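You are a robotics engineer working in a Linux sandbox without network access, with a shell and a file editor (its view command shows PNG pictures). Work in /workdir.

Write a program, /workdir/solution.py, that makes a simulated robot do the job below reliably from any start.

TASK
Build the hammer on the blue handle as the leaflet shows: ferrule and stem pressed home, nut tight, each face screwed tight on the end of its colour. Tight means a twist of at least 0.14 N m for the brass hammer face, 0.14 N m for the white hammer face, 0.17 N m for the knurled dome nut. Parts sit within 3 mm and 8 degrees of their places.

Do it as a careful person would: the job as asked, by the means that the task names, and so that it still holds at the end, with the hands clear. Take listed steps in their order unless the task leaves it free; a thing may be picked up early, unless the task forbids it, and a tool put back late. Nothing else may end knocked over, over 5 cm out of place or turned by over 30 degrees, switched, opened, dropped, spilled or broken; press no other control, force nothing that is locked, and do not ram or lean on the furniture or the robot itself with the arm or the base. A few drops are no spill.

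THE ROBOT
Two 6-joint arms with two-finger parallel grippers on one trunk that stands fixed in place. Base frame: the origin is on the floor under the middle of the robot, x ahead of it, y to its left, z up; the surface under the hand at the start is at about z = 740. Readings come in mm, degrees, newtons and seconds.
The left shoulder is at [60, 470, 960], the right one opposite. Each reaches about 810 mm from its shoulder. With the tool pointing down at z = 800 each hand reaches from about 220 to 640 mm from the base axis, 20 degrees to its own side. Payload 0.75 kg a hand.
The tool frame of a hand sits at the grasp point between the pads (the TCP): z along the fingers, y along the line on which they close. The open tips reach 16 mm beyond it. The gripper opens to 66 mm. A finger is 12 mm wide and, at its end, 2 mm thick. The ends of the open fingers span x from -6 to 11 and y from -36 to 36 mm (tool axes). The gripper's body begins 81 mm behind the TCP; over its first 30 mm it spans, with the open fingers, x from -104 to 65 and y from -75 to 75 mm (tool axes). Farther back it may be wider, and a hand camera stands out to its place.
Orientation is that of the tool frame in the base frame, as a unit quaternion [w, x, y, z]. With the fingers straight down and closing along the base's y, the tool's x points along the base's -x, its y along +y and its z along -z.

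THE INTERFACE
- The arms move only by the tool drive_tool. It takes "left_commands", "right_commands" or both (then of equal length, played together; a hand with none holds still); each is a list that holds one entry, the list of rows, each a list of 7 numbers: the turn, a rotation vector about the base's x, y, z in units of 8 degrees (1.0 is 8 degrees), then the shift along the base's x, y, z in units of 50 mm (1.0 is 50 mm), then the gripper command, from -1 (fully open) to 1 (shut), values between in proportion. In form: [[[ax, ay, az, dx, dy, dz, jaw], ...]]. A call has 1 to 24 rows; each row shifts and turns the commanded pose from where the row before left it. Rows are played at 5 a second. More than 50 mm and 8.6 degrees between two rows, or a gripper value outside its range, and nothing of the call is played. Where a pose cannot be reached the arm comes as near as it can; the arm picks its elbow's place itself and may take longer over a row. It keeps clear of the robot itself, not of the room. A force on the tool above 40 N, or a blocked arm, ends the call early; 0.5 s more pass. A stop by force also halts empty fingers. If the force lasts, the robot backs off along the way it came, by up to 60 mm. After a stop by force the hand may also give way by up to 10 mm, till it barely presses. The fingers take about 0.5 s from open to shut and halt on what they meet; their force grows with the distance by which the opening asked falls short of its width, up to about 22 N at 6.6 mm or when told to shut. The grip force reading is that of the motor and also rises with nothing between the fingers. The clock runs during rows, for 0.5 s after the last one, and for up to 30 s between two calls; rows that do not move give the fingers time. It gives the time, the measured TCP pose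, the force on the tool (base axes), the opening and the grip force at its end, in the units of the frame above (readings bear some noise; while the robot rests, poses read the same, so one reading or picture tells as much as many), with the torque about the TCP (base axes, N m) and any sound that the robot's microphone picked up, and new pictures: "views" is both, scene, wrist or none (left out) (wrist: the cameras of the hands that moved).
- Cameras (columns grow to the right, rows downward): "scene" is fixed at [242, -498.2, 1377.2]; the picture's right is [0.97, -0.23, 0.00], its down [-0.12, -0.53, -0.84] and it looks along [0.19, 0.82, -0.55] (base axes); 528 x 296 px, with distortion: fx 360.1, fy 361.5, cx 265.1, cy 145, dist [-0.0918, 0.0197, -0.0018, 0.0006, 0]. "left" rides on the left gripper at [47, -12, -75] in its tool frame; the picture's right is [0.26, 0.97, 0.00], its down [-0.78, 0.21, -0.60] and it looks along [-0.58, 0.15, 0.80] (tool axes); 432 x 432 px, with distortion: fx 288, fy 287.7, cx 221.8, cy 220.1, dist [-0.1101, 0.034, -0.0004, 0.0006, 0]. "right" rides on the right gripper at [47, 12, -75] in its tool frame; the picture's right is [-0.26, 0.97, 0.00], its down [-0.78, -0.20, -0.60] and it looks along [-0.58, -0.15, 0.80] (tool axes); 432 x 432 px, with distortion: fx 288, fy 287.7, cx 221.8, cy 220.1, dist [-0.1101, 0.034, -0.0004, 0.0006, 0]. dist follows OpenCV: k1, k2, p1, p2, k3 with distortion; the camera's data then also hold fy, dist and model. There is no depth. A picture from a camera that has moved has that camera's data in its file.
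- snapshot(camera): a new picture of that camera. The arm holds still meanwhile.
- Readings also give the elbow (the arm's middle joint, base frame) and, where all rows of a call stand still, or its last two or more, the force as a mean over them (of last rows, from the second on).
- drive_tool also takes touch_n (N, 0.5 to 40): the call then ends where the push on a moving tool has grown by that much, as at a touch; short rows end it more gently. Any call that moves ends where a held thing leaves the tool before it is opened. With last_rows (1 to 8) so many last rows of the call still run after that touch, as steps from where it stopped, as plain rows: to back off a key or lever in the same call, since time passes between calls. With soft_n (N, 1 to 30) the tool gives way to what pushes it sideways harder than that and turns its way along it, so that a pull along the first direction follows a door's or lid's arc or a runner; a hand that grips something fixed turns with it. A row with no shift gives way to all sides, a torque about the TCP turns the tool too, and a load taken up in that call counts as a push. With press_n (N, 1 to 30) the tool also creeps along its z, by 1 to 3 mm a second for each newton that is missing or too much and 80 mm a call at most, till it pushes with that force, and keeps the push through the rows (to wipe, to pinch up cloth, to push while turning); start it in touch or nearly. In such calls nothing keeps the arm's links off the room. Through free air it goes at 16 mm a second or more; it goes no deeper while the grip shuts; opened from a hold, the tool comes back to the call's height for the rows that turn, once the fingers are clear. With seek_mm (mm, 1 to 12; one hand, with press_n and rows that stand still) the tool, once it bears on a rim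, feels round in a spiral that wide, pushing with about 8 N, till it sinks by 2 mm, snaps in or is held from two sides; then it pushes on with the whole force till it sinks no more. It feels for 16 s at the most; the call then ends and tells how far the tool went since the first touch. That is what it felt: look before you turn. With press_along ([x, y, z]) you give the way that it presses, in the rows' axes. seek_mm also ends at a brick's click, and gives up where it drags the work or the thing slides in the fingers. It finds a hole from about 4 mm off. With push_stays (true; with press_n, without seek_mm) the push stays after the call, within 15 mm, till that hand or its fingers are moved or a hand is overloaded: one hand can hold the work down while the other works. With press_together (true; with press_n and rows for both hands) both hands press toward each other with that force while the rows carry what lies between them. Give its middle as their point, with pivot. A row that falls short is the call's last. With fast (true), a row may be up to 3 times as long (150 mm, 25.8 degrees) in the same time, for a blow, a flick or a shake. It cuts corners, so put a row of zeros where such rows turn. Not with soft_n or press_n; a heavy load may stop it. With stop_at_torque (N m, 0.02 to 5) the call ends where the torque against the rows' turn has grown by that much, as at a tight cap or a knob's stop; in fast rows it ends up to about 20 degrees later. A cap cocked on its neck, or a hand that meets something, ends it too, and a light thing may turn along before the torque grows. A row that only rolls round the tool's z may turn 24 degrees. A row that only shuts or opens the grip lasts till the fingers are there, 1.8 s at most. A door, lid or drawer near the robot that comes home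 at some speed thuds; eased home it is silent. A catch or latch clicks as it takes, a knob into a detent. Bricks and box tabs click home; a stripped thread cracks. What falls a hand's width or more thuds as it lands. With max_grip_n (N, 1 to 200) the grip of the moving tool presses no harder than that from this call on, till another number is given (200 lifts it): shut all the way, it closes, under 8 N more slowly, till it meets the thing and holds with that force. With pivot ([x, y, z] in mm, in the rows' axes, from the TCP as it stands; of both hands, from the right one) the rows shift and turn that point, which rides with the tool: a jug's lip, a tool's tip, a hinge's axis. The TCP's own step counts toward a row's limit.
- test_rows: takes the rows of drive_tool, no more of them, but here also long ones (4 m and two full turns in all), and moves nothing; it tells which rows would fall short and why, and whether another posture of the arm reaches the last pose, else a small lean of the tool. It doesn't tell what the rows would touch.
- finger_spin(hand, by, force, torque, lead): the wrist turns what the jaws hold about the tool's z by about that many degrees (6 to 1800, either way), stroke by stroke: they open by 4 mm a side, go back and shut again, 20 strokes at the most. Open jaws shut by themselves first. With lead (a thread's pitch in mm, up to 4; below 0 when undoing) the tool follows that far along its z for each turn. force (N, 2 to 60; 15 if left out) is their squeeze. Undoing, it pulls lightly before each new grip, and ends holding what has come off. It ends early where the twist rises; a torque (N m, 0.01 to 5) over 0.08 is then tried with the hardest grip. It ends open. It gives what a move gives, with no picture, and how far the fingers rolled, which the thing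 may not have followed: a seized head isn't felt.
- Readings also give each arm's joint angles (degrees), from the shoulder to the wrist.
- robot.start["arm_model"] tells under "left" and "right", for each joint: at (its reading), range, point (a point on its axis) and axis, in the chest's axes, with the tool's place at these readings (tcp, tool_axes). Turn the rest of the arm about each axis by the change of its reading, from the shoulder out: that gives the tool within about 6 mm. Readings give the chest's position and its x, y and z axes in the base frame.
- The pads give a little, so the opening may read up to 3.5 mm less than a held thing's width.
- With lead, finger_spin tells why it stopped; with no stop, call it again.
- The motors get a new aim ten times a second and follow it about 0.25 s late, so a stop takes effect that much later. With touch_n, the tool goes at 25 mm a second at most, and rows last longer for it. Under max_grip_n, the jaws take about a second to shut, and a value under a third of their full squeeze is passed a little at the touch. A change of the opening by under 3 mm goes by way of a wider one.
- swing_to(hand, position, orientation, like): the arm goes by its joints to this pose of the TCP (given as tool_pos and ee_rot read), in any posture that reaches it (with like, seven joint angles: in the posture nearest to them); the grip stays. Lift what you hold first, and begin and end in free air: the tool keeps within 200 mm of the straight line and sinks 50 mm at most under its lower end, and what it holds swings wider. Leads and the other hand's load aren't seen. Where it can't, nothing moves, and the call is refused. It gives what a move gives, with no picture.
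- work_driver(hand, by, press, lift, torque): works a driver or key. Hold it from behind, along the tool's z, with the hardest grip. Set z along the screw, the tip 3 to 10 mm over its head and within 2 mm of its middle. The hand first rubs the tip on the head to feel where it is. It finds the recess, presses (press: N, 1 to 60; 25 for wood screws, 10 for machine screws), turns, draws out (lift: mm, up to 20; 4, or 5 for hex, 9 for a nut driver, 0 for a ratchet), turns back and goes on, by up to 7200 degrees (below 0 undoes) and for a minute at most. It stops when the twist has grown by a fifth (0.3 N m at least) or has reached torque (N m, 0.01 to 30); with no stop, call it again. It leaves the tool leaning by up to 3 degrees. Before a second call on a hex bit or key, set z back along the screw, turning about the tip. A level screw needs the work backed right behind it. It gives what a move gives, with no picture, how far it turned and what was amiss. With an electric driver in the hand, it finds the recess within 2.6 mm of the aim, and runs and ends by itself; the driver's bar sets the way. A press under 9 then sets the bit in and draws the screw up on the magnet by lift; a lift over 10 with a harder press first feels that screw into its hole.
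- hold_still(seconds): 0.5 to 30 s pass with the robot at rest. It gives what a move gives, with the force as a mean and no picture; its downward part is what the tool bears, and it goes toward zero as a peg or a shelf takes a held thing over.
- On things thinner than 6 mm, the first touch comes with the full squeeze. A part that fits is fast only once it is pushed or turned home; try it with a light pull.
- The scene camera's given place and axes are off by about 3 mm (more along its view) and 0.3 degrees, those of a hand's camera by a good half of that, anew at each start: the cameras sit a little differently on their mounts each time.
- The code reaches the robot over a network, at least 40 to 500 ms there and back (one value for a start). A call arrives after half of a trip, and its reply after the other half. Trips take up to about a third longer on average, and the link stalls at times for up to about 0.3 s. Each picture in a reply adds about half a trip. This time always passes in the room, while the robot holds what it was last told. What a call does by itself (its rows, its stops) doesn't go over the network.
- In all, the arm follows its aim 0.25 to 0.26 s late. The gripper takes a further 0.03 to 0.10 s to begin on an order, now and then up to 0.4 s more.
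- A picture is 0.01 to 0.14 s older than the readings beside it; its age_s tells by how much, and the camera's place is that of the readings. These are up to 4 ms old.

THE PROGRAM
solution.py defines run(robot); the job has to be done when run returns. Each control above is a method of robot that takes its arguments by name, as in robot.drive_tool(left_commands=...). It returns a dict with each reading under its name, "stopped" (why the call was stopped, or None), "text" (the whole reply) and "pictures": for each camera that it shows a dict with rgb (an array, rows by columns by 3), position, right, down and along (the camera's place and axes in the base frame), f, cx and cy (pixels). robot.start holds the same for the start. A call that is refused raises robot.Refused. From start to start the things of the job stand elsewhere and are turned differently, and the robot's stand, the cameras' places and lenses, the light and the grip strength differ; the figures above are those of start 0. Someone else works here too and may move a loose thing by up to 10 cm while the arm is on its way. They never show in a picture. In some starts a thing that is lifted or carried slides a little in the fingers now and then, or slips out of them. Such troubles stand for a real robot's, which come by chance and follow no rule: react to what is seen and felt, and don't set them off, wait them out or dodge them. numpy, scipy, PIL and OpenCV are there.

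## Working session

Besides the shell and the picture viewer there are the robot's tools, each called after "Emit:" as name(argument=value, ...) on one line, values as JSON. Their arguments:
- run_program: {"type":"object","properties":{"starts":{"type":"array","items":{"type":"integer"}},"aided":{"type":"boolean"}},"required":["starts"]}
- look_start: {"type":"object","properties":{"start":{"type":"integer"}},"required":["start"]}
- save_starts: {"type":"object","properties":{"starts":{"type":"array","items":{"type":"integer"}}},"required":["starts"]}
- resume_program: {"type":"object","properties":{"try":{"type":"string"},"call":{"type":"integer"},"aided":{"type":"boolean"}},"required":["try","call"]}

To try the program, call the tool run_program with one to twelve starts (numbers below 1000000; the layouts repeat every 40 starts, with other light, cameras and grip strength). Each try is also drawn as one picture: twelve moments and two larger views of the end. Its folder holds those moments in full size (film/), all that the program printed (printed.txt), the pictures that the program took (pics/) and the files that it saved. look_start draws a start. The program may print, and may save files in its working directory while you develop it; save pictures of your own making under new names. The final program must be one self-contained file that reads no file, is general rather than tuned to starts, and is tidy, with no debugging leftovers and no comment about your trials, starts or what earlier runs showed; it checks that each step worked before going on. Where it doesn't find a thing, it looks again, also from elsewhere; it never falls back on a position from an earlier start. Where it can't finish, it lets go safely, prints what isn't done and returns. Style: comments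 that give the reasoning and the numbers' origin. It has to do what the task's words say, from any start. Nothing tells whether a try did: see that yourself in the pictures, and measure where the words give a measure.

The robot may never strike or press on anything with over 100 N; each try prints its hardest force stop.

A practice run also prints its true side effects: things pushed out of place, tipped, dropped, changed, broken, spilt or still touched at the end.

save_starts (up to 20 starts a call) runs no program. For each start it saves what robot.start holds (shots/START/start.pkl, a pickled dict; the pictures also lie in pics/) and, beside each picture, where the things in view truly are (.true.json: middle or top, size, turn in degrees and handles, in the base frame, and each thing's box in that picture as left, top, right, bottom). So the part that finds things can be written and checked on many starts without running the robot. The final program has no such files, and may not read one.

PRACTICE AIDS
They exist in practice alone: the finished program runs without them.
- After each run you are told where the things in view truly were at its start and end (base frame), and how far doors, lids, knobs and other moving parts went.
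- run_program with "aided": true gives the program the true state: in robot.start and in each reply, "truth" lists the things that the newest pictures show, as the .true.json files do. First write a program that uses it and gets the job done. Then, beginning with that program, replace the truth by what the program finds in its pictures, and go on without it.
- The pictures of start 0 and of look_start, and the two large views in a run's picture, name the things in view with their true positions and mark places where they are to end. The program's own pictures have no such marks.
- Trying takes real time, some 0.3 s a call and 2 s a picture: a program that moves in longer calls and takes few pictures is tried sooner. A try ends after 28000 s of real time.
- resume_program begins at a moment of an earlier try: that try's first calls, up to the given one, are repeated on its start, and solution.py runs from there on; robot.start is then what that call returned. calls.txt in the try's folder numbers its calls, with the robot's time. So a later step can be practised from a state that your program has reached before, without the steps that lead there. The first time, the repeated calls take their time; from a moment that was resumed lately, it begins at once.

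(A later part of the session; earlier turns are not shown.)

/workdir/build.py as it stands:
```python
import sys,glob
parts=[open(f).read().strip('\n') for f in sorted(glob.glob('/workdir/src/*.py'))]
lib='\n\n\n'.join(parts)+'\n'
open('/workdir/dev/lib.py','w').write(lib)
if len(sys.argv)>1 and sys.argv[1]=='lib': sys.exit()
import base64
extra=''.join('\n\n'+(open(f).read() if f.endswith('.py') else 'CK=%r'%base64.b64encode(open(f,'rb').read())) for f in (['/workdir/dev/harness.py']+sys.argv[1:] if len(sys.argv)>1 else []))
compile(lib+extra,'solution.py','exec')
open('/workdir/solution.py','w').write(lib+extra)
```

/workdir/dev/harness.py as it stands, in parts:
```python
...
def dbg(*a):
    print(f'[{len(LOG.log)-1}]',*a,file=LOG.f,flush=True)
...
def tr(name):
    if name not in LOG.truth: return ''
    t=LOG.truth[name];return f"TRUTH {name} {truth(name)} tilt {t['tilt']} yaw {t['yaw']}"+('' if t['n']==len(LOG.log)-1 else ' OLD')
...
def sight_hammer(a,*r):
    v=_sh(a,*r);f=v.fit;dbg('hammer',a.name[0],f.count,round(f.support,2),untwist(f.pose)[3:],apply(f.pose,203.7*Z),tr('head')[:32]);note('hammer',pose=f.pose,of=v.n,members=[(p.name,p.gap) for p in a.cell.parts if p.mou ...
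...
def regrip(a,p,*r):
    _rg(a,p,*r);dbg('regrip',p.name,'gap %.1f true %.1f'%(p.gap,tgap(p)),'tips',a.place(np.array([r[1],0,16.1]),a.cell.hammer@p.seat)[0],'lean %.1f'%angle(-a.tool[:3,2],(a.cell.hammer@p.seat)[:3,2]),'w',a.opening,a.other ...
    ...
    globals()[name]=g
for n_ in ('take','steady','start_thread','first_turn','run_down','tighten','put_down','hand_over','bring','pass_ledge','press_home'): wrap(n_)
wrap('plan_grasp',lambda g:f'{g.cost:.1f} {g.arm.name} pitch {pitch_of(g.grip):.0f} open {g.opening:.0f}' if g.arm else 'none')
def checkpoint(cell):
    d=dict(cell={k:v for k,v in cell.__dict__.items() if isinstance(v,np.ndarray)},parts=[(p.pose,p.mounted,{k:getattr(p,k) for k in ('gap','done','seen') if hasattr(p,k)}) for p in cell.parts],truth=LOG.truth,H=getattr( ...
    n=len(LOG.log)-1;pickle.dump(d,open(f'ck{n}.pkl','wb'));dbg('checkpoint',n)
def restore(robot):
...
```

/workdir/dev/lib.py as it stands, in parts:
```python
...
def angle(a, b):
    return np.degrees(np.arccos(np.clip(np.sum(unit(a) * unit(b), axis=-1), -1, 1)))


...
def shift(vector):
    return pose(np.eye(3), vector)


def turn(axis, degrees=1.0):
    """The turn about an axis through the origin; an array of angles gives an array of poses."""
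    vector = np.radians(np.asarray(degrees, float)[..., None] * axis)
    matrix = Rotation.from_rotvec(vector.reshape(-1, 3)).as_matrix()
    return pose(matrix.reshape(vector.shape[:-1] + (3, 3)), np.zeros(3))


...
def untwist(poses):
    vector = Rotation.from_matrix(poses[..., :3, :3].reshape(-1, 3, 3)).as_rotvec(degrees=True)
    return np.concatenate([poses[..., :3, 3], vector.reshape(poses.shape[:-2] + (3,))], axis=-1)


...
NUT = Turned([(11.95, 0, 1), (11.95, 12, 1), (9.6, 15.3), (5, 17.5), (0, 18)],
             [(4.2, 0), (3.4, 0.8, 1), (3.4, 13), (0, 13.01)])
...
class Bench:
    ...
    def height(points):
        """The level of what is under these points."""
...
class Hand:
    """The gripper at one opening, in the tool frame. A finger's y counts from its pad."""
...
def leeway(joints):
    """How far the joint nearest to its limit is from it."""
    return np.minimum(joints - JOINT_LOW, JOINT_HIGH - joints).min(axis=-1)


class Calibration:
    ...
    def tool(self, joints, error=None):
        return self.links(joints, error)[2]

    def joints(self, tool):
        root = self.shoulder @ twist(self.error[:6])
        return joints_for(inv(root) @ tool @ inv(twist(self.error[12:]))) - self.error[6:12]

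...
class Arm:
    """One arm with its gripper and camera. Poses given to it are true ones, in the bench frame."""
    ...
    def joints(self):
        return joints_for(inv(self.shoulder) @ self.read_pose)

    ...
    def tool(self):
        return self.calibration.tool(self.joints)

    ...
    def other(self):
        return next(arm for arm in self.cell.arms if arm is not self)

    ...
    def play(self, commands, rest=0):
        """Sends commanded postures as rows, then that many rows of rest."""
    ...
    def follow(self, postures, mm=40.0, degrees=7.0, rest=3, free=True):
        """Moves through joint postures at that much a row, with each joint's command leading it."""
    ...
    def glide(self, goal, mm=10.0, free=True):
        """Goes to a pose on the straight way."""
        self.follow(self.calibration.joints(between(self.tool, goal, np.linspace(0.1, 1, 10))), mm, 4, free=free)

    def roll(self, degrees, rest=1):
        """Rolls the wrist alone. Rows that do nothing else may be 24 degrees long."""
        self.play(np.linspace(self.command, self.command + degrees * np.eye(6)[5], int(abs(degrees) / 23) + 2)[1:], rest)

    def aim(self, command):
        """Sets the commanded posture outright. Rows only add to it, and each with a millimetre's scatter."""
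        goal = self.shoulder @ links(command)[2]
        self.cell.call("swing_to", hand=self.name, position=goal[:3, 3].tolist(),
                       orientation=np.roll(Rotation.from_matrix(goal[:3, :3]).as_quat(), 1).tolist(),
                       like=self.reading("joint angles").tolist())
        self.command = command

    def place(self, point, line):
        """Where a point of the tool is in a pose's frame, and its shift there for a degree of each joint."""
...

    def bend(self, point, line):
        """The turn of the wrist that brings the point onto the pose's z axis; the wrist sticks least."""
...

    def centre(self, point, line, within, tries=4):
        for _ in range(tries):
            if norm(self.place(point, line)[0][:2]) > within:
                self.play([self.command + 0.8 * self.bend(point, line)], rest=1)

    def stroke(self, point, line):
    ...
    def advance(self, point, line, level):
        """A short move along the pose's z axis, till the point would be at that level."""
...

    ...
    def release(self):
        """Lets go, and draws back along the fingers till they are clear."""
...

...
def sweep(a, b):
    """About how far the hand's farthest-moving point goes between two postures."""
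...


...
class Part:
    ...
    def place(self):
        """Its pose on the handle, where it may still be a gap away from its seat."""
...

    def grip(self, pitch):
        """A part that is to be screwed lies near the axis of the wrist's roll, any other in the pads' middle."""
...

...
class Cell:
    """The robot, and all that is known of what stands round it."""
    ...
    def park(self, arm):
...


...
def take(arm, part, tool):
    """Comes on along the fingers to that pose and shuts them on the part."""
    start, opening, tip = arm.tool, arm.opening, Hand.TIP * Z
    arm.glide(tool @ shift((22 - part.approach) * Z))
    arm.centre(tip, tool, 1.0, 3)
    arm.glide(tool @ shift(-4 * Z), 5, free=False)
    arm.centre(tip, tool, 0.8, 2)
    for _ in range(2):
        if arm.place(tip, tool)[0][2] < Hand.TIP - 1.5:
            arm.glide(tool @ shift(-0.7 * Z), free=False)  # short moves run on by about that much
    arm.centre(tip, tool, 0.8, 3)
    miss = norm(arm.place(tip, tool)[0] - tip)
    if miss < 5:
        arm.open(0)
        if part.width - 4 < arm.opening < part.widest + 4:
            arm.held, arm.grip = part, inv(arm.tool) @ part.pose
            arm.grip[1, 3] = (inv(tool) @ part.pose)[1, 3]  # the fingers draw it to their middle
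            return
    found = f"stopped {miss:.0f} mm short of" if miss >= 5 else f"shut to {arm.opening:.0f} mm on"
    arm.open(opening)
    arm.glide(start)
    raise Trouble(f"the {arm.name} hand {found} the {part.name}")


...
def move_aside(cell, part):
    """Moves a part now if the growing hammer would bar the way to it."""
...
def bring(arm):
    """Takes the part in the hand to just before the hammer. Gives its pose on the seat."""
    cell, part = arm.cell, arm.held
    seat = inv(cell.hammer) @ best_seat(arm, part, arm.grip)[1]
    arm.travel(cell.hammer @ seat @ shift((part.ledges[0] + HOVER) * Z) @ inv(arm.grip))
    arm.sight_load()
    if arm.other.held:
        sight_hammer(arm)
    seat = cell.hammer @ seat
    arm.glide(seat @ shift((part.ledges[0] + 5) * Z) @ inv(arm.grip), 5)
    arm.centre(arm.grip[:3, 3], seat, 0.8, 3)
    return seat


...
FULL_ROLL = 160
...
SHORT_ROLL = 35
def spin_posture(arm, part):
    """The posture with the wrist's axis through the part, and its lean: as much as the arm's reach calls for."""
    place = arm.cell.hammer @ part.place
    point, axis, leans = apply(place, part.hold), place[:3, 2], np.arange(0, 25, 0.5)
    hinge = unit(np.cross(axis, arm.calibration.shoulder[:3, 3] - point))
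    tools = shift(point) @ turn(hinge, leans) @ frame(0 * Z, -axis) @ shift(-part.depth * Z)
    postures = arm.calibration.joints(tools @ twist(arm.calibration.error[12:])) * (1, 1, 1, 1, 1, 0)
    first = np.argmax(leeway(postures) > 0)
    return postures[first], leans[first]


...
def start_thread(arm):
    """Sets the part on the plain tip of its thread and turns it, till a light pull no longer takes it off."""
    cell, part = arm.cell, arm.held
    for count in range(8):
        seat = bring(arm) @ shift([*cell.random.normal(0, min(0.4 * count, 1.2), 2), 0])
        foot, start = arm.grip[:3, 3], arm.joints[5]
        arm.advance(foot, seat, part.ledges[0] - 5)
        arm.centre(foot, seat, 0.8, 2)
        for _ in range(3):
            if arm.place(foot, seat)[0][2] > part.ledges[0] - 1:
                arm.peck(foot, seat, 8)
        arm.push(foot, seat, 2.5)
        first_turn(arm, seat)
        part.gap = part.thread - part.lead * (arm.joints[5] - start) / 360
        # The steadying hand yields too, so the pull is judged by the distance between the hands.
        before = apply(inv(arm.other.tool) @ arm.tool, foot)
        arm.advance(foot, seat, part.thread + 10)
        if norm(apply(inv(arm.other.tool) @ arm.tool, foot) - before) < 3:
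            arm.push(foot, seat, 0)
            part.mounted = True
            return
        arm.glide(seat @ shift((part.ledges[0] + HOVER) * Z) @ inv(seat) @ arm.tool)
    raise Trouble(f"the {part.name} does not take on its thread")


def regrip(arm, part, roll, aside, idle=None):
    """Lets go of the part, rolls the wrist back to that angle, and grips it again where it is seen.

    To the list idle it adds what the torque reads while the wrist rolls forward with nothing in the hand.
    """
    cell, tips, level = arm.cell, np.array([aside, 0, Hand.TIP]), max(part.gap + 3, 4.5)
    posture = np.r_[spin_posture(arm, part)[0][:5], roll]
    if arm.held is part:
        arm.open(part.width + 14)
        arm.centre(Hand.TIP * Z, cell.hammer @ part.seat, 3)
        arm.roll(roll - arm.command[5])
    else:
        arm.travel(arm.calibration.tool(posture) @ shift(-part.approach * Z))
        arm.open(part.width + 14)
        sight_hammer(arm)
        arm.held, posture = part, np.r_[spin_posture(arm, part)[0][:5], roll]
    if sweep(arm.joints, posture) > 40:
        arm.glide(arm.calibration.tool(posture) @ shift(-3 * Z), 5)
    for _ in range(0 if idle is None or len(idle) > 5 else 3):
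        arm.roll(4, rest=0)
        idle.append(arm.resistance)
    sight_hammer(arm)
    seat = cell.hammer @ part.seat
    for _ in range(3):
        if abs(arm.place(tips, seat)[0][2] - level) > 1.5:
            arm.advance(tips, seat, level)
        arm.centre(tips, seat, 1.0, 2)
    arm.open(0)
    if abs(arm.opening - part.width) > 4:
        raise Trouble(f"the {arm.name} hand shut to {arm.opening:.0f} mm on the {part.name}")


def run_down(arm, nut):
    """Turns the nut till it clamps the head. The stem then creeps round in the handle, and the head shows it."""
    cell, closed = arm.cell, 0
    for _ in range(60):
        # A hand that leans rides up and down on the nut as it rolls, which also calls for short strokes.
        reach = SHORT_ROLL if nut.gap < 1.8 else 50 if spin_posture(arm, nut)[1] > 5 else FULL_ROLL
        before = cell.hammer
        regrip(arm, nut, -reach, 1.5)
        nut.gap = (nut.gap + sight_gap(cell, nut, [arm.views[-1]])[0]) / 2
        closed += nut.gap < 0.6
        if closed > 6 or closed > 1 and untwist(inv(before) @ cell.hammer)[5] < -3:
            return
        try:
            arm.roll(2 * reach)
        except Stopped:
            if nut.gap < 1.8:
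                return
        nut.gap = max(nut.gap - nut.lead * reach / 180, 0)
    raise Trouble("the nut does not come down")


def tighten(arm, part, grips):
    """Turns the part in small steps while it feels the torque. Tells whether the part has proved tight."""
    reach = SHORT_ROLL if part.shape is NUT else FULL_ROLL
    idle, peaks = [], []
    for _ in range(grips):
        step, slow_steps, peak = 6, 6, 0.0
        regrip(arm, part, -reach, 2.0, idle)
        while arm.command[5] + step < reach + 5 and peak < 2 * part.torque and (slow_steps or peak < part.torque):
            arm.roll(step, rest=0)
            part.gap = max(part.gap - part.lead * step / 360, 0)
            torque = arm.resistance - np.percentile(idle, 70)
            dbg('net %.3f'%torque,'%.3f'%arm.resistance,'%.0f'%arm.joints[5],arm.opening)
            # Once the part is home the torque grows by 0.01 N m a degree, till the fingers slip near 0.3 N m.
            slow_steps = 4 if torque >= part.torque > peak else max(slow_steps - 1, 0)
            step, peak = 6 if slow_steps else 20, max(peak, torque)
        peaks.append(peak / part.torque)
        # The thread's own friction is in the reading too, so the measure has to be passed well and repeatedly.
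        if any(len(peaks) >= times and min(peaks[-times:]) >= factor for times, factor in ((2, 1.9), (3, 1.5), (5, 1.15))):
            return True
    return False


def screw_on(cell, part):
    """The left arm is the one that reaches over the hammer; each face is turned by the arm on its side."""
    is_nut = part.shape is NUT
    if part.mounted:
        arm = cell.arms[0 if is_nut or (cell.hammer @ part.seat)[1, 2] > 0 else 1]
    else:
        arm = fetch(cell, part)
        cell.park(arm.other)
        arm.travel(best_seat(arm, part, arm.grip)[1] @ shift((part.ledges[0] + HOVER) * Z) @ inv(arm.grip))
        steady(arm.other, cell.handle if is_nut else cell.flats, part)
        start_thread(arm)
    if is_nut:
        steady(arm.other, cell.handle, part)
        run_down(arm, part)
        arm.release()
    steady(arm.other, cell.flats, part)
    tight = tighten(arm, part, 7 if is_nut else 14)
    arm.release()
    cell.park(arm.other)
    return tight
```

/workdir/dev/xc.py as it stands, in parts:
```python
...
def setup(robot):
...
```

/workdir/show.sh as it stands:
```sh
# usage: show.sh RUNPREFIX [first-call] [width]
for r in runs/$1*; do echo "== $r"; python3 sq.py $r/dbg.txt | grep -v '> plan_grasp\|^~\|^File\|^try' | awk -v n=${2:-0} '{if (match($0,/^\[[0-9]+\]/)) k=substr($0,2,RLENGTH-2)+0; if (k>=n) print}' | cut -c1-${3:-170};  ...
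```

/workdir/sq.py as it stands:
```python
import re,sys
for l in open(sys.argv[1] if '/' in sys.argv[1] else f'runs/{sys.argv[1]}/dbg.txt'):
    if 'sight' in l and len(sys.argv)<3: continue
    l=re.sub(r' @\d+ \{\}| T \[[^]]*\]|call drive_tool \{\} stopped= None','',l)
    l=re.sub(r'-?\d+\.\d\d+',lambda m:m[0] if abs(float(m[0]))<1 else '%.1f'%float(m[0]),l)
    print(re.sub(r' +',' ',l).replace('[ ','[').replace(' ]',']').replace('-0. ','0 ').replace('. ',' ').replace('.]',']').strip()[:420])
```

```bash
cd /workdir && cat > dev/x15.py <<'E'
def settle(a,point,goal,mode,gain):
    errs=[]
    for k in range(8):
        here,sl=a.place(point,goal);errs.append(here)
        w=np.array([0.25,0,0.4,1,1,0])
        step=w*np.linalg.lstsq(sl*w,-here,rcond=0.1)[0]
        c=a.command+gain*step;c[1]=a.joints[1]+a.lead[:,1].mean()
        if mode: a.aim(c)
        else: a.play([c],1)
    errs.append(a.place(point,goal)[0]);return np.array(errs)
def main(robot):
    global cell
    cell=Cell(robot);a=cell.arms[0];a.aim(a.joints+a.lead.mean(0));rng=np.random.default_rng(int(robot.start['left_tool_pos'][0]*10))
    for q in ((0,35,49,0,94,0),(0,45,29,0,94,0),(10,32,93,-78,75,0),(0,45,52,13,42,0)):
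        q=np.array(q,float)
        for mode in (0,1,0,1):
            a.follow([q-(3,4,0,0,0,0)]);a.follow([q],10);t=cell.reply['time_s']
            goal=a.tool@shift(16*Z+rng.uniform(-3,3,3))
            e=settle(a,16*Z,goal,mode,0.8)
            dbg(q[2],mode,'lat',norm(e[:,:2],axis=1).round(1),'ax',e[:,2].round(1),'%.0f'%(cell.reply['time_s']-t))
E
python3 build.py dev/xc.py dev/x15.py
```

```text
(no output)
```

Emit:
run_program(starts=[5,13], aided=true)

```text
start 5: the program ran to its end; ended at 199 s after 161 calls; force stops 0; side effects: none; picture: runs/042_start5/film.png
truly, at the start (base frame, mm): copper neck sleeve middle [416.0, 152.0, 771.0], turned 45.0 degrees; black hammer head middle [477.0, -80.0, 775.0], turned 107.0 degrees; hammer ferrule middle [313.0, -84.0, 760.0], turned 36.0 degrees; steel hammer stem middle [526.0, 42.0, 806.0], turned -83.0 degrees; knurled dome nut middle [351.0, -174.0, 763.0], turned 155.0 degrees; brass hammer face middle [348.0, -8.0, 763.0], turned -144.0 degrees; white hammer face middle [408.0, -51.0, 763.0], turned -88.0 degrees; drilled hammer handle middle [435.0, 55.0, 833.0], turned -90.0 degrees; orange tin lid middle [350.0, -248.0, 747.0], turned -90.0 degrees; orange tin lid middle [440.0, -248.0, 747.0], turned -90.0 degrees; small wax tin middle [350.0, -335.0, 758.0], turned -90.0 degrees; small wax tin middle [440.0, -335.0, 758.0], turned -90.0 degrees; steel holding block middle [435.0, 55.0, 772.0], turned -90.0 degrees; polish bottle middle [350.0, -415.0, 783.0], turned -90.0 degrees; polish bottle middle [440.0, -415.0, 783.0], turned -90.0 degrees; hammer parts board middle [425.0, 55.0, 761.0], turned -90.0 degrees
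truly, at the end (base frame, mm): copper neck sleeve middle [416.0, 152.0, 771.0], turned 45.0 degrees; black hammer head middle [477.0, -80.0, 775.0], turned 107.0 degrees; hammer ferrule middle [313.0, -84.0, 760.0], turned 36.0 degrees; steel hammer stem middle [526.0, 42.0, 806.0], turned -83.0 degrees; knurled dome nut middle [351.0, -174.0, 763.0], turned 155.0 degrees; brass hammer face middle [348.0, -8.0, 763.0], turned -144.0 degrees; white hammer face middle [408.0, -51.0, 763.0], turned -88.0 degrees; pink cloth middle [636.0, 434.0, 764.0], its own corners [[641.0, 541.0, 741.0], [630.0, 447.0, 741.0], [574.0, 396.0, 782.0], [620.0, 500.0, 751.0]], 23% lying open; orange tin lid middle [350.0, -248.0, 747.0], turned -90.0 degrees; orange tin lid middle [440.0, -248.0, 747.0], turned -90.0 degrees; small wax tin middle [350.0, -335.0, 758.0], turned -90.0 degrees; small wax tin middle [440.0, -335.0, 758.0], turned -90.0 degrees; polish bottle middle [350.0, -415.0, 783.0], turned -90.0 degrees; polish bottle middle [440.0, -415.0, 783.0], turned -90.0 degrees; drilled hammer handle middle [435.0, 55.0, 833.0], turned -90.0 degrees; brown polish stand middle [540.0, -356.0, 755.0], turned -90.0 degrees
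calls 162 real 118 cpu 2

start 13: the program ran to its end; ended at 192 s after 161 calls; force stops 0; side effects: none; picture: runs/042_start13/film.png
truly, at the start (base frame, mm): copper neck sleeve middle [499.0, 224.0, 771.0], turned 168.0 degrees; black hammer head middle [477.0, -30.0, 775.0], turned 108.0 degrees; hammer ferrule middle [354.0, 102.0, 760.0], turned -64.0 degrees; steel hammer stem middle [411.0, 300.0, 806.0], turned 119.0 degrees; knurled dome nut middle [317.0, 33.0, 763.0], turned -126.0 degrees; brass hammer face middle [443.0, 213.0, 763.0], turned 145.0 degrees; white hammer face middle [348.0, -59.0, 763.0], turned 50.0 degrees; drilled hammer handle middle [435.0, 105.0, 833.0], turned -90.0 degrees; orange tin lid middle [350.0, -198.0, 747.0], turned -90.0 degrees; orange tin lid middle [440.0, -198.0, 747.0], turned -90.0 degrees; steel holding block middle [435.0, 105.0, 772.0], turned -90.0 degrees; hammer parts board middle [425.0, 105.0, 761.0], turned -90.0 degrees; small wax tin middle [350.0, -285.0, 758.0], turned -90.0 degrees; yellow duster middle [393.0, 537.0, 761.0], its own corners [[438.0, 429.0, 741.0], [432.0, 508.0, 741.0], [341.0, 626.0, 743.0], [391.0, 446.0, 750.0]], 19% lying open; small wax tin middle [440.0, -285.0, 758.0], turned -90.0 degrees; pink cloth middle [636.0, 484.0, 764.0], its own corners [[641.0, 591.0, 741.0], [630.0, 497.0, 741.0], [574.0, 446.0, 782.0], [620.0, 550.0, 751.0]], 23% lying open
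truly, at the end (base frame, mm): copper neck sleeve middle [499.0, 224.0, 771.0], turned 168.0 degrees; black hammer head middle [477.0, -30.0, 775.0], turned 108.0 degrees; hammer ferrule middle [354.0, 102.0, 760.0], turned -64.0 degrees; steel hammer stem middle [411.0, 300.0, 806.0], turned 119.0 degrees; knurled dome nut middle [317.0, 33.0, 763.0], turned -126.0 degrees; brass hammer face middle [443.0, 213.0, 763.0], turned 145.0 degrees; white hammer face middle [348.0, -59.0, 763.0], turned 50.0 degrees; pink cloth middle [636.0, 484.0, 764.0], its own corners [[641.0, 591.0, 741.0], [630.0, 497.0, 741.0], [574.0, 446.0, 782.0], [620.0, 550.0, 751.0]], 23% lying open; drilled hammer handle middle [435.0, 105.0, 833.0], turned -90.0 degrees; orange tin lid middle [350.0, -198.0, 747.0], turned -90.0 degrees; orange tin lid middle [440.0, -198.0, 747.0], turned -90.0 degrees; steel holding block middle [435.0, 105.0, 772.0], turned -90.0 degrees; hammer parts board middle [425.0, 105.0, 761.0], turned -90.0 degrees; small wax tin middle [350.0, -285.0, 758.0], turned -90.0 degrees; small wax tin middle [440.0, -285.0, 758.0], turned -90.0 degrees; polish bottle middle [350.0, -365.0, 783.0], turned -90.0 degrees
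calls 162 real 114 cpu 2
```

```bash
cd /workdir && bash show.sh 042 0 150
```

```text
== runs/042_start13
[11] 49.0 0 lat [3.3 0.9 0.6 1.6 1.3 0.9 0.4 1.9 1] ax [-1.9 -1.5 -1 2.5 0.8 -0.1 -1 -0.8 0.2] 8
[21] 49.0 1 lat [2.9 1.7 0.3 0.9 1.4 1.4 0.6 0.6 2.3] ax [1.3 0.5 0.4 0.1 -0.4 -0.3 0.4 0.3 0.5] 7
[31] 49.0 0 lat [1.6 0.6 1.4 1.2 1.6 1.3 1.1 0.8 0.8] ax [-2.1 1.4 1.3 -2.6 -0.9 -0.8 0.3 0.3 0.3] 8
[41] 49.0 1 lat [2.7 1.3 1.2 0.4 0.6 0.7 0.5 0.3 0.4] ax [-1 -0.9 -0.4 -0.2 -0.3 -0.3 -0.3 -0.3 -0.4] 7
[51] 29.0 0 lat [2.9 2.2 0.3 0.9 0.3 0.3 0.3 0.3 0.3] ax [-2.8 -2.6 -1.6 -0.2 -0.4 -0.4 -0.4 -0.4 -0.4] 8
[61] 29.0 1 lat [2.4 1.4 1 0.4 1.3 0.4 0.4 0.6 0.9] ax [2.9 3.1 2.7 2.5 -2.5 -0.5 -0.1 -0.4 -0.3] 7
[71] 29.0 0 lat [3.5 1.2 0.8 1 0.5 0.6 0.6 0.6 0.3] ax [-1.3 0.5 -0.1 -0.3 -1.1 1.5 -0.5 -0.4 0.9] 8
[81] 29.0 1 lat [2.6 0.7 0.7 0.9 2.1 0.5 0.6 0.6 0.6] ax [1.6 -0.7 2.5 -1.3 3.6 3.5 0.6 0.8 0.9] 7
[91] 93.0 0 lat [2 1.8 1.2 0.4 0.3 0.3 0.2 0.3 0.5] ax [-0.1 0 -0.1 -0.4 -0.4 -0.4 -0.5 -0.5 -0.5] 8
[101] 93.0 1 lat [2.9 1.1 0.7 0.7 0.6 0.8 0.9 0.7 0.8] ax [-0.4 -0.6 -0.8 -0.8 -0.7 -0.6 -0.5 -0.4 -0.3] 7
[111] 93.0 0 lat [3.8 3 1.2 0.2 0.2 0.2 0.3 0.4 0.6] ax [0.7 0.4 0.1 0.2 0.1 -1.4 -1.4 -1.4 -1.4] 8
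[121] 93.0 1 lat [3.3 1.7 1.6 1.3 1.6 1.6 0.7 0.7 0.8] ax [-0.7 -0.7 -0.8 -1 -1 -1.1 -1.1 -0.9 0.1] 7
[131] 52.0 0 lat [0.8 1.8 1.8 2.1 2.6 1.7 1.4 1.3 1.9] ax [2.6 1.5 1.3 -0.5 -0.6 -0.7 -0.3 1 1] 8
[141] 52.0 1 lat [3 3.4 0.3 2.4 1.9 1 1.4 1.3 2.2] ax [0.6 0.9 -0.8 -0.7 -0.7 1 1 1 1] 7
[151] 52.0 0 lat [1.9 2.6 2.6 1.9 2.6 3.3 0.6 1.1 2.6] ax [1.9 1.9 1.4 -1 -1.2 -1 0.9 0.9 1] 8
[161] 52.0 1 lat [2.9 0.4 0.5 0.7 0.7 2.8 1.8 1 0.9] ax [0.1 0.1 0.1 0.1 0.2 0.7 0.7 0.2 0.2] 7
== runs/042_start5
[11] 49.0 0 lat [2 1.2 0.7 0.7 1.5 1.1 0.7 2.5 1.4] ax [-1.3 -1.3 1.6 1.6 1.4 -1.4 -2.9 -2.4 0.7] 9
[21] 49.0 1 lat [3.1 1.5 0.4 0.5 0.1 0.6 1 0.9 3.2] ax [-1.2 -1.3 -1.3 -1.3 -1.3 -1.6 2.6 2.6 2.1] 7
[31] 49.0 0 lat [3.5 1.5 0.8 0.9 0.7 1.8 1.3 0.5 0.5] ax [-1.6 -0.3 0.7 0.7 0.8 0.3 0.3 -0.3 -0.5] 8
[41] 49.0 1 lat [3.2 2.8 0.8 1.5 1.9 1.1 0.7 2.5 0.4] ax [0.8 -0.1 -0.5 0.5 0.2 -0.4 -1.2 -1.1 1.7] 7
[51] 29.0 0 lat [2.3 0.8 1.5 1.2 0.8 0.5 1 0.5 0.4] ax [-0.5 -4.1 3.1 4.6 -6.6 3.9 5.3 -7.3 9.8] 9
[61] 29.0 1 lat [2.6 2.8 0.4 1.4 1.4 0.1 1.4 0.5 0.6] ax [-0.3 -3.8 5.1 3 -11.3 6.8 0.4 -3 -3.2] 7
[71] 29.0 0 lat [1.1 1.1 0.4 1 0.6 0.5 1.4 0.4 2] ax [-1.6 1.9 2.3 0.1 -0.5 -0.7 -5.8 -1.1 -0.9] 9
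[81] 29.0 1 lat [1.7 1 1 2.3 0.2 2 0.7 1.9 1.4] ax [-2.3 -7 11.4 4 -5.8 -0.9 6.3 1.7 -0.6] 7
[91] 93.0 0 lat [0.6 0.9 0.8 0.6 0.4 0.6 0.2 1.1 0.9] ax [2.9 0.7 -0.3 -0.4 -0.2 -0.3 -0.3 -0.4 -0.3] 8
[101] 93.0 1 lat [1.9 1.5 1.3 1.2 0.1 0.6 0.8 0.8 1.1] ax [2.3 0.9 0.7 0.2 0.1 -0.2 -0.2 -0.3 -0.3] 7
[111] 93.0 0 lat [2.8 1.9 1 0.7 0.4 0.5 1 1.2 1.2] ax [2.6 1 0.8 0.6 -0.8 -0.8 -0.7 -0.8 -0.6] 9
[121] 93.0 1 lat [3 1.2 2.3 1.2 0.8 0.8 0.7 0.5 0.6] ax [-2.6 -2.7 -2.8 -0.8 -0.6 -0.5 -0.1 0 0.1] 7
[131] 52.0 0 lat [2.8 1.2 3.4 2.7 1.8 2.5 4.1 2.1 1] ax [2.6 -1.5 -1.4 -1.4 0 1.5 1.5 0.4 0.4] 9
[141] 52.0 1 lat [2.9 3.6 3.6 2.8 0.5 0.8 1.4 1.6 0.8] ax [2.2 -0.7 -0.8 0.1 -0.2 -0.2 -0.1 -0.1 -0] 7
[151] 52.0 0 lat [0.6 3.7 1.9 1.1 1.9 2.1 1 1.2 0.9] ax [0.8 0.9 0.7 -0.2 -0.3 -0.4 -0.4 -0.3 -0.7] 8
[161] 52.0 1 lat [3.2 3.6 0.5 0.7 4.1 1.3 1.9 3.5 1.2] ax [-3 -3.1 1 1.1 1 -1.3 -1.5 -1.5 2.4] 7
```

```bash
cd /workdir
python3 - <<'E'
from dev.ed import sub
sub('e','''    def centre(self, point, line, within, tries=4):
        for _ in range(tries):
            if norm(self.place(point, line)[0][:2]) > within:
                self.play([self.command + 0.8 * self.bend(point, line)], rest=1)
''','''    def settle(self, point, goal, across, along):
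        """Nudges a point of the tool to a pose's origin, to within so much across and along that pose's z.

        Each nudge lands with a millimetre's scatter, so it takes a few. The shoulder, which sticks
        most, is left slack between its two leads, or else the scatter would make it creep on.
        """
        shares = np.array([0.25, 0, 0.4, 1, 1, 0])
        for patience in (1, 1, 1, 1, 1.2, 1.4, 1.6, 1.8, 2):
            miss, slopes = self.place(point, goal)
            if norm(miss[:2]) < across * patience and abs(miss[2]) < along * patience:
                break
            command = self.command + shares * np.linalg.lstsq(slopes * shares, -miss * (0.8, 0.8, 0.6), rcond=0.1)[0]
            command[1] = self.joints[1] + self.lead[:, 1].mean()
            self.play([command.clip(*(self.joints + self.lead + [[-1.2], [1.2]]))], rest=1)
''')
sub('i','''    arm.glide(tool @ shift((22 - part.approach) * Z))
    arm.centre(tip, tool, 1.0, 3)
    arm.glide(tool @ shift(-4 * Z), 5, free=False)
    arm.centre(tip, tool, 0.8, 2)
    for _ in range(2):
        if arm.place(tip, tool)[0][2] < Hand.TIP - 1.5:
            arm.glide(tool @ shift(-0.7 * Z), free=False)  # short moves run on by about that much
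    arm.centre(tip, tool, 0.8, 3)
''','''    clear = tool @ shift((22 - part.approach) * Z)
    arm.glide(clear)
    arm.settle(tip, clear @ shift(tip), np.clip((opening - part.widest) / 6, 1, 2.5), 4)
    arm.glide(tool @ shift(-2 * Z), 5, free=False)
    if norm(arm.place(tip, tool)[0] - tip) < 9:
        arm.settle(tip, tool @ shift(tip), 1.0, 1.0)
''')
sub('j','''    arm.centre(arm.grip[:3, 3], seat, 0.8, 3)
''','''    arm.settle(arm.grip[:3, 3], seat @ shift((part.ledges[0] + 5) * Z), 0.8, 3.5)
''')
sub('k','''        arm.centre(foot, seat, 0.8, 2)
''','')
sub('k','''        arm.centre(Hand.TIP * Z, cell.hammer @ part.seat, 3)
''','''        arm.settle(Hand.TIP * Z, cell.hammer @ part.seat @ shift(clear * Z), 3, 3)
''')
sub('k','''    cell, tips, level = arm.cell, np.array([aside, 0, Hand.TIP]), max(part.gap + 3, 4.5)
''','''    cell, tips, level = arm.cell, np.array([aside, 0, Hand.TIP]), max(part.gap + 3, 4.5)
    clear = 12 if part.shape is NUT else level  # round the nut, the fingertips pass over the head
''')
sub('k','''    seat = cell.hammer @ part.seat
    for _ in range(3):
        if abs(arm.place(tips, seat)[0][2] - level) > 1.5:
            arm.advance(tips, seat, level)
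        arm.centre(tips, seat, 1.0, 2)
''','''    arm.settle(tips, cell.hammer @ part.seat @ shift(level * Z), 1.2, 1.5)
''')
sub('k','''    first = np.argmax(leeway(postures) > 0)
''','''    # With the elbow straighter than this, the scatter of its aim grows to several millimetres of height.
    first = np.argmax((leeway(postures) > 0) & (postures[:, 2] > 36))
''')
sub('k','''SHORT_ROLL if nut.gap < 1.8 else 50 if spin_posture(arm, nut)[1] > 5 else FULL_ROLL''','''SHORT_ROLL if nut.gap < 1.5 else 45 if spin_posture(arm, nut)[1] > 7 else FULL_ROLL''')
sub('k','''    if sweep(arm.joints, posture) > 40:
        arm.glide(arm.calibration.tool(posture) @ shift(-3 * Z), 5)
''','''    tool = arm.calibration.tool(posture)
    if angle(tool[:3, 2], arm.tool[:3, 2]) > 2.5 or norm(tool[:3, 3] - arm.tool[:3, 3]) > 20:
        arm.glide(tool @ shift((part.gap - clear) * Z), 5)
''')
sub('k','''def tighten(''','''def square_up(arm, nut):
    """Spins the whole hammer by its nut till the head lies across the board, where both hands can get at it."""
    for _ in range(6):
        yaw = untwist(arm.cell.hammer)[5].clip(-2 * SHORT_ROLL, 2 * SHORT_ROLL)
        if abs(yaw) < 10:
            break
        if arm.other.held:
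            arm.other.release()
        regrip(arm, nut, -yaw / 2, 1.5)
        arm.roll(yaw)
        arm.cell.hammer = arm.cell.hammer @ turn(Z, -yaw)
        sight_hammer(arm)


def tighten(''')
sub('k','''        run_down(arm, part)
''','''        run_down(arm, part)
        square_up(arm, part)
''')
sub('dev/harness.py',"'run_down',","'run_down','square_up',")
E
cat > dev/x14.py <<'E'
def main(robot):
    if 'CK' in globals(): cell=restore(robot)
    else:
        cell=setup(robot)
        for p in cell.parts[1:]: move_aside(cell,p)
    for p in cell.parts:
        if p.mounted: continue
        for k in range(3):
            try: dbg('DONE',(screw_on if p.torque else slide_on)(cell,p),tr(p.name));checkpoint(cell);break
            except Trouble as t:
                dbg('TROUBLE',t)
                if isinstance(t,Stopped): return
        else: return
    for a in cell.arms: cell.park(a)
E
python3 build.py dev/xc.py dev/x14.py
```

```text
(no output)
```

Emit:
run_program(starts=[37,35,38], aided=true)

```text
start 37: the program ran to its end; ended at 94 s after 40 calls; force stops 0; side effects: none; picture: runs/043_start37/film.png
truly, at the start (base frame, mm): copper neck sleeve middle [407.0, -118.0, 771.0], turned -12.0 degrees; black hammer head middle [477.0, -30.0, 775.0], turned 107.0 degrees; hammer ferrule middle [307.0, 6.0, 760.0], turned -69.0 degrees; steel hammer stem middle [478.0, 319.0, 806.0], turned 113.0 degrees; knurled dome nut middle [347.0, 157.0, 763.0], turned -10.0 degrees; brass hammer face middle [391.0, 251.0, 763.0], turned -37.0 degrees; white hammer face middle [312.0, 57.0, 763.0], turned 55.0 degrees; drilled hammer handle middle [435.0, 105.0, 833.0], turned -90.0 degrees; steel holding block middle [435.0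, 105.0, 772.0], turned -90.0 degrees; hammer parts board middle [425.0, 105.0, 761.0], turned -90.0 degrees; orange tin lid middle [350.0, -198.0, 747.0], turned -90.0 degrees; hammer leaflet middle [679.0, 112.0, 875.0], turned -90.0 degrees; small wax tin middle [350.0, -285.0, 758.0], turned -90.0 degrees; orange tin lid middle [440.0, -198.0, 747.0], turned -90.0 degrees; yellow duster middle [393.0, 537.0, 761.0], its own corners [[438.0, 429.0, 741.0], [432.0, 508.0, 741.0], [341.0, 626.0, 743.0], [391.0, 446.0, 750.0]], 19% lying open; small wax tin middle [440.0, -285.0, 758.0], turned -90.0 degrees
truly, at the end (base frame, mm): copper neck sleeve middle [407.0, -118.0, 771.0], turned -12.0 degrees; black hammer head middle [477.0, -30.0, 775.0], turned 107.0 degrees; hammer ferrule middle [352.0, 28.0, 760.0], turned -88.0 degrees; steel hammer stem middle [478.0, 319.0, 806.0], turned 113.0 degrees; knurled dome nut middle [347.0, 157.0, 763.0], turned -10.0 degrees; white hammer face middle [312.0, 57.0, 763.0], turned 55.0 degrees; steel holding block middle [435.0, 105.0, 772.0], turned -90.0 degrees; hammer parts board middle [425.0, 105.0, 761.0], turned -90.0 degrees; hammer leaflet middle [679.0, 112.0, 875.0], turned -90.0 degrees; polish bottle middle [440.0, -365.0, 783.0], turned -90.0 degrees; polish bottle middle [350.0, -365.0, 783.0], turned -90.0 degrees; small wax tin middle [440.0, -285.0, 758.0], turned -90.0 degrees; orange tin lid middle [440.0, -198.0, 747.0], turned -90.0 degrees; brown polish stand middle [540.0, -306.0, 755.0], turned -90.0 degrees; orange tin lid middle [350.0, -198.0, 747.0], turned -90.0 degrees; small wax tin middle [350.0, -285.0, 758.0], turned -90.0 degrees
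calls 41 real 61 cpu 5

start 35: the program ran to its end; ended at 414 s after 200 calls; force stops 0; side effects: hammer handle is still touched; hammer nut is still touched; picture: runs/043_start35/film.png
truly, at the start (base frame, mm): copper neck sleeve middle [359.0, -42.0, 771.0], turned 54.0 degrees; black hammer head middle [527.0, -80.0, 775.0], turned 101.0 degrees; hammer ferrule middle [375.0, 115.0, 760.0], turned 106.0 degrees; steel hammer stem middle [370.0, 59.0, 806.0], turned -68.0 degrees; knurled dome nut middle [362.0, 12.0, 763.0], turned 22.0 degrees; brass hammer face middle [555.0, 140.0, 763.0], turned 84.0 degrees; white hammer face middle [370.0, -137.0, 763.0], turned 29.0 degrees; drilled hammer handle middle [485.0, 55.0, 833.0], turned -90.0 degrees; steel holding block middle [485.0, 55.0, 772.0], turned -90.0 degrees; orange tin lid middle [400.0, -248.0, 747.0], turned -90.0 degrees; hammer parts board middle [475.0, 55.0, 761.0], turned -90.0 degrees; orange tin lid middle [490.0, -248.0, 747.0], turned -90.0 degrees; polish bottle middle [400.0, -415.0, 783.0], turned -90.0 degrees; small wax tin middle [490.0, -335.0, 758.0], turned -90.0 degrees
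truly, at the end (base frame, mm): copper neck sleeve middle [487.0, 54.0, 928.0], turned 67.0 degrees; black hammer head middle [487.0, 54.0, 958.0], turned 139.0 degrees; hammer ferrule middle [487.0, 55.0, 901.0], turned 180.0 degrees; steel hammer stem middle [487.0, 54.0, 929.0], turned -39.0 degrees; knurled dome nut middle [480.0, 60.0, 1034.0], turned -17.0 degrees; brass hammer face middle [555.0, 140.0, 763.0], turned 85.0 degrees; white hammer face middle [370.0, -137.0, 763.0], turned 29.0 degrees; drilled hammer handle middle [486.0, 55.0, 834.0], turned -91.0 degrees; steel holding block middle [485.0, 55.0, 772.0], turned -90.0 degrees; hammer parts board middle [475.0, 55.0, 761.0], turned -90.0 degrees; hammer leaflet middle [739.0, 72.0, 875.0], turned -88.0 degrees; orange tin lid middle [490.0, -248.0, 747.0], turned -90.0 degrees; orange tin lid middle [400.0, -248.0, 747.0], turned -90.0 degrees; brown polish stand middle [590.0, -356.0, 755.0], turned -90.0 degrees; pink cloth middle [686.0, 434.0, 764.0], its own corners [[691.0, 541.0, 741.0], [680.0, 447.0, 741.0], [624.0, 396.0, 782.0], [670.0, 500.0, 751.0]], 23% lying open
ValueError: matmul: Input operand 1 does not have enough dimensions (has 0, gufunc core with signature (n?,k),(k,m?)->(n?,m?) requires 1)
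calls 201 real 349 cpu 12

start 38: the program ran to its end; ended at 1125 s after 660 calls; force stops 0; side effects: none; picture: runs/043_start38/film.png
truly, at the start (base frame, mm): copper neck sleeve middle [394.0, 300.0, 759.0], turned -64.0 degrees; black hammer head middle [427.0, -80.0, 775.0], turned 111.0 degrees; hammer ferrule middle [303.0, 94.0, 760.0], turned 145.0 degrees; steel hammer stem middle [465.0, 115.0, 806.0], turned -19.0 degrees; knurled dome nut middle [427.0, -209.0, 749.0], turned 13.0 degrees; brass hammer face middle [380.0, -112.0, 763.0], turned -50.0 degrees; white hammer face middle [299.0, -215.0, 749.0], turned -34.0 degrees; drilled hammer handle middle [385.0, 55.0, 833.0], turned -90.0 degrees; orange tin lid middle [274.0, -252.0, 747.0], turned -61.0 degrees; orange tin lid middle [390.0, -248.0, 747.0], turned -90.0 degrees; steel holding block middle [385.0, 55.0, 772.0], turned -90.0 degrees; small wax tin middle [300.0, -335.0, 758.0], turned -90.0 degrees; hammer parts board middle [375.0, 55.0, 761.0], turned -90.0 degrees; small wax tin middle [390.0, -335.0, 758.0], turned -90.0 degrees; polish bottle middle [300.0, -415.0, 783.0], turned -90.0 degrees; polish bottle middle [390.0, -415.0, 783.0], turned -90.0 degrees
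truly, at the end (base frame, mm): copper neck sleeve middle [384.0, 55.0, 928.0], turned -170.0 degrees; black hammer head middle [384.0, 55.0, 958.0], turned 92.0 degrees; hammer ferrule middle [384.0, 55.0, 901.0], turned 167.0 degrees; steel hammer stem middle [384.0, 55.0, 929.0], turned -37.0 degrees; knurled dome nut middle [384.0, 55.0, 980.0], turned 23.0 degrees; brass hammer face middle [384.0, 22.0, 958.0], turned 0.0 degrees; white hammer face middle [384.0, 88.0, 958.0], turned -180.0 degrees; polish bottle middle [390.0, -415.0, 783.0], turned -90.0 degrees; brown polish stand middle [490.0, -356.0, 755.0], turned -90.0 degrees; small wax tin middle [390.0, -335.0, 758.0], turned -90.0 degrees; polish bottle middle [300.0, -415.0, 783.0], turned -90.0 degrees; pink cloth middle [586.0, 434.0, 764.0], its own corners [[591.0, 541.0, 741.0], [580.0, 447.0, 741.0], [524.0, 396.0, 782.0], [570.0, 500.0, 751.0]], 23% lying open; orange tin lid middle [390.0, -248.0, 747.0], turned -90.0 degrees; yellow duster middle [343.0, 487.0, 761.0], its own corners [[388.0, 379.0, 741.0], [382.0, 458.0, 741.0], [291.0, 576.0, 743.0], [341.0, 396.0, 750.0]], 19% lying open; small wax tin middle [300.0, -335.0, 758.0], turned -90.0 degrees; orange tin lid middle [274.0, -252.0, 747.0], turned -61.0 degrees
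calls 661 real 1688 cpu 36
```

```bash
cd /workdir; bash show.sh 043_start37 28 170 | grep -v ' sight ' | head -12;  bash show.sh 043_start35 140 170 | grep -v ' sight '| head -24; bash show.sh 043_start38 180 120 | grep -v ' sight \|hammer [lr]\|inhand\|> take\|> bring\|seen\|checkpoint' | awk '/net/{printf "%s ",$3;next}{print}' | sed 's/regrip //; s/tips//' | cut -c1-210
```

```text
== runs/043_start37
[28] leaflet 0.9224636695586643 [147.4 6.1 -5.5 0.18 29.6 0.28]
[28] < plan_grasp 0.5 left pitch 0 open 28
[28] < plan_grasp 3.5 left pitch 0 open 28
[28] < plan_grasp 2.3 left pitch 30 open 41
[28] < plan_grasp 3.6 right pitch 0 open 41
[28] < plan_grasp 3.9 right pitch 10 open 46
[28] < plan_grasp 3.9 right pitch 10 open 46
[28] < plan_grasp 0.9 left pitch 0 open 42
[28] < plan_grasp 3.9 left pitch 0 open 42
[28] < plan_grasp 3.8 left pitch 0 open 46
[28] < plan_grasp 3.8 left pitch 0 open 46
== runs/043_start35
[140] inhand left at [4.2 0.18 7.0] pitch 30.9 w 27.9 234 0.78 centre [-104.6 -116.3 51.2] tilt 2.0 TRUTH head [-104 -116 51] tilt 91 yaw 108.0
[140] > bring left t 294
[142] inhand left at [4.2 0.07 6.9] pitch 32.5 w 27.9 234 0.78 centre [1.5 0.19 262.2] tilt 3.1 TRUTH head [2 0 261] tilt 89 yaw -53.0
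[143] > pass_ledge left t 302
[144] > pass_ledge left t 304
[151] DONE None TRUTH head [0 -1 204] tilt 90 yaw 118.0
[151] checkpoint 151
[151] < plan_grasp 1.4 left pitch 20 open 42
[154] < plan_grasp 1.6 left pitch 20 open 42
[157] seen nut [0.15 0.62 0 0 0 0] 0.7509900261348376
[157] > take left nut t 328
[165] inhand left at [1.5 0.56 13.5] pitch 34.8 w 22.8 53 0.9 centre [-103.2 -124.3 48.4] tilt 14.9 TRUTH nut [-102 -125 49] tilt 0 yaw 22.0
[166] > steady right handle nut t 345
[170] hammer r 297 0.56 [-0.44 0 35.0] [-0.22 1.1 203.7] TRUTH head [0 -1 204] tilt
[170] > take right handle t 354
[175] > start_thread left t 365
[175] > bring left t 365
[177] inhand left at [2.4 0.58 14.4] pitch 14.8 w 22.8 45 0.73 centre [-1.8 -1.1 261.4] tilt 20.7 TRUTH nut [-1 -1 262] tilt 15 yaw 33.0
[178] hammer l 73 0.83 [-0.02 0.16 -1.4] [0.52 0.04 203.7] TRUTH head [2 0 204] tilt
[181] > first_turn left t 376
[184] > bring left t 382
[186] inhand left at [0.48 0.47 13.2] pitch 35.2 w 22.5 49 0.83 centre [-0.59 -0.05 257.5] tilt 20.3 TRUTH nut [1 -1 258] tilt 6 yaw 41.0
[187] hammer l 121 0.71 [0.03 0.3 1.1] [1 -0.02 203.7] TRUTH head [2 0 204] tilt
== runs/043_start38
[188] nut gap 7.6 true 7.0  [-0.19 -0.27 11.2] lean 1.1 w 22.5 26.9 J6 -160
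[194] nut gap 6.3 true 6.0  [0.18 -0.9 10.2] lean 1.8 w 23.0 26.9 J6 -160
[201] nut gap 5.2 true 5.0  [-0.14 0.78 8.4] lean 3.1 w 22.5 26.9 J6 -160
[210] nut gap 4.3 true 4.0  [0.02 -0.25 6.8] lean 2.7 w 22.8 26.9 J6 -160
[220] nut gap 3.2 true 3.0  [-0.13 0.63 5.0] lean 2.9 w 23.0 26.9 J6 -160
[229] nut gap 2.0 true 2.0  [-0.71 0.23 6.5] lean 3.3 w 23.0 26.9 J6 -160
[239] nut gap 0.9 true 1.0  [-0.98 0.2 5.4] lean 0.4 w 22.3 26.9 J6 -35
[248] nut gap 0.6 true 1.0  [0.27 -0.3 5.8] lean 0.4 w 23.0 26.9 J6 -35
[257] nut gap 0.2 true 0.0  [-0.66 -0.35 5.5] lean 0.5 w 23.0 26.9 J6 -35
[272] nut gap 0.0 true 0.0  [0.75 -0.42 4.1] lean 1.1 w 22.3 26.9 J6 -35
[272] > square_up left nut t 534
[286] nut gap 0.1 true 0.0  [-0.23 0.08 3.9] lean 4.3 w 22.8 42.1 J6 5.6
[290] > steady right head nut t 561
[298] > tighten left nut t 576
[310] nut gap 0.1 true 0.0  [-1.2 -0.46 4.4] lean 0.9 w 22.8 27.6 J6 -35
0.249 0.154 0.219 0.217 0.276 [328] nut gap 0.0 true 0.0  [0 -0.73 4.2] lean 1.7 w 22.5 27.6 J6 -35
0.251 0.324 0.339 0.358 [342] nut gap 0.0 true 0.0  [-0.32 -0.45 5.3] lean 2.0 w 22.8 27.6 J6 -35
0.330 0.357 [350] DONE True TRUTH nut [0 1 226] tilt 0 yaw 22.0
[350] < plan_grasp 0.8 right pitch 0 open 46
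[364] > steady left head brass face t 678
[374] > start_thread right t 698
[385] > first_turn right t 714
[388] > steady left head brass face t 722
[388] > tighten right brass face t 722
[401] brass face gap 3.5 true 4.0  [-0.09 0.14 6.7] lean 1.5 w 26.9 27.6 J6 -160
0.007 0.044 0.047 0.023 -0.048 0.050 -0.020 -0.001 0.011 -0.029 -0.080 -0.011 -0.053 -0.014 -0.062 -0.069 -0.061 -0.003 0.031 [431] brass face gap 2.5 true 2.0  [0.49 -0.39 6.3] lean 0.8 w 26.9 27.6 J6 -160
0.047 0.047 -0.044 0.029 0.000 0.002 0.038 0.026 0.042 0.043 -0.077 -0.084 -0.038 -0.075 -0.011 -0.028 -0.040 0.013 0.001 [455] brass face gap 1.5 true 1.0  [0.05 0.06 5.5] lean 1.4 w 27.1 27.6 J6 -160
-0.011 -0.004 0.035 0.022 0.034 0.052 -0.015 -0.033 0.048 0.017 -0.082 -0.003 0.178 0.186 0.230 0.429 [478] brass face gap 0.8 true 0.0  [0.1 -0.11 4.4] lean 0.9 w 27.1 27.6 J6 -160
0.188 0.335 [485] DONE True TRUTH brass face [-1 -33 204] tilt 90 yaw 0.0
[485] < plan_grasp 4.9 right pitch 180 open 46
[498] > hand_over right t 871
[516] > steady right head white face t 916
[528] > start_thread left t 939
[536] > first_turn left t 951
[539] > steady right head white face t 959
[539] > tighten left white face t 959
[553] white face gap 4.7 true 3.0  [0.72 0 8.9] lean 0.8 w 26.9 27.6 J6 -160
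0.044 0.059 0.043 0.107 0.068 0.070 0.043 0.049 0.046 0.042 -0.019 0.066 0.049 0.023 0.049 0.039 0.096 0.051 0.040 [581] white face gap 3.8 true 2.0  [-0.01 -0.17 7.9] lean 0.9 w 26.7 27.6 J6 -160
0.027 0.062 0.041 0.067 0.062 0.082 0.064 0.105 0.007 -0.008 -0.023 0.009 0.033 -0.012 0.052 -0.011 0.024 -0.006 0.002 [607] white face gap 3.0 true 2.0  [-0.89 -0.76 5.2] lean 1.8 w 26.9 27.6 J6 -160
-0.004 0.013 0.013 0.037 0.022 0.033 0.061 0.061 0.035 -0.021 0.005 -0.038 -0.026 -0.001 0.007 0.047 0.001 0.010 -0.039 0.030 [635] white face gap 2.1 true 1.0  [0.28 0.23 4.2] lean 1.5 w 26.9 27.6 J6 -160
0.055 0.028 0.050 0.049 0.045 0.024 0.058 -0.017 0.045 0.063 0.246 0.492 [651] white face gap 1.7 true 0.0  [0.43 0.54 4.5] lean 1.6 w 26.9 27.6 J6 -160
0.313 [658] DONE True TRUTH white face [-1 33 204] tilt 90 yaw -180.0
```

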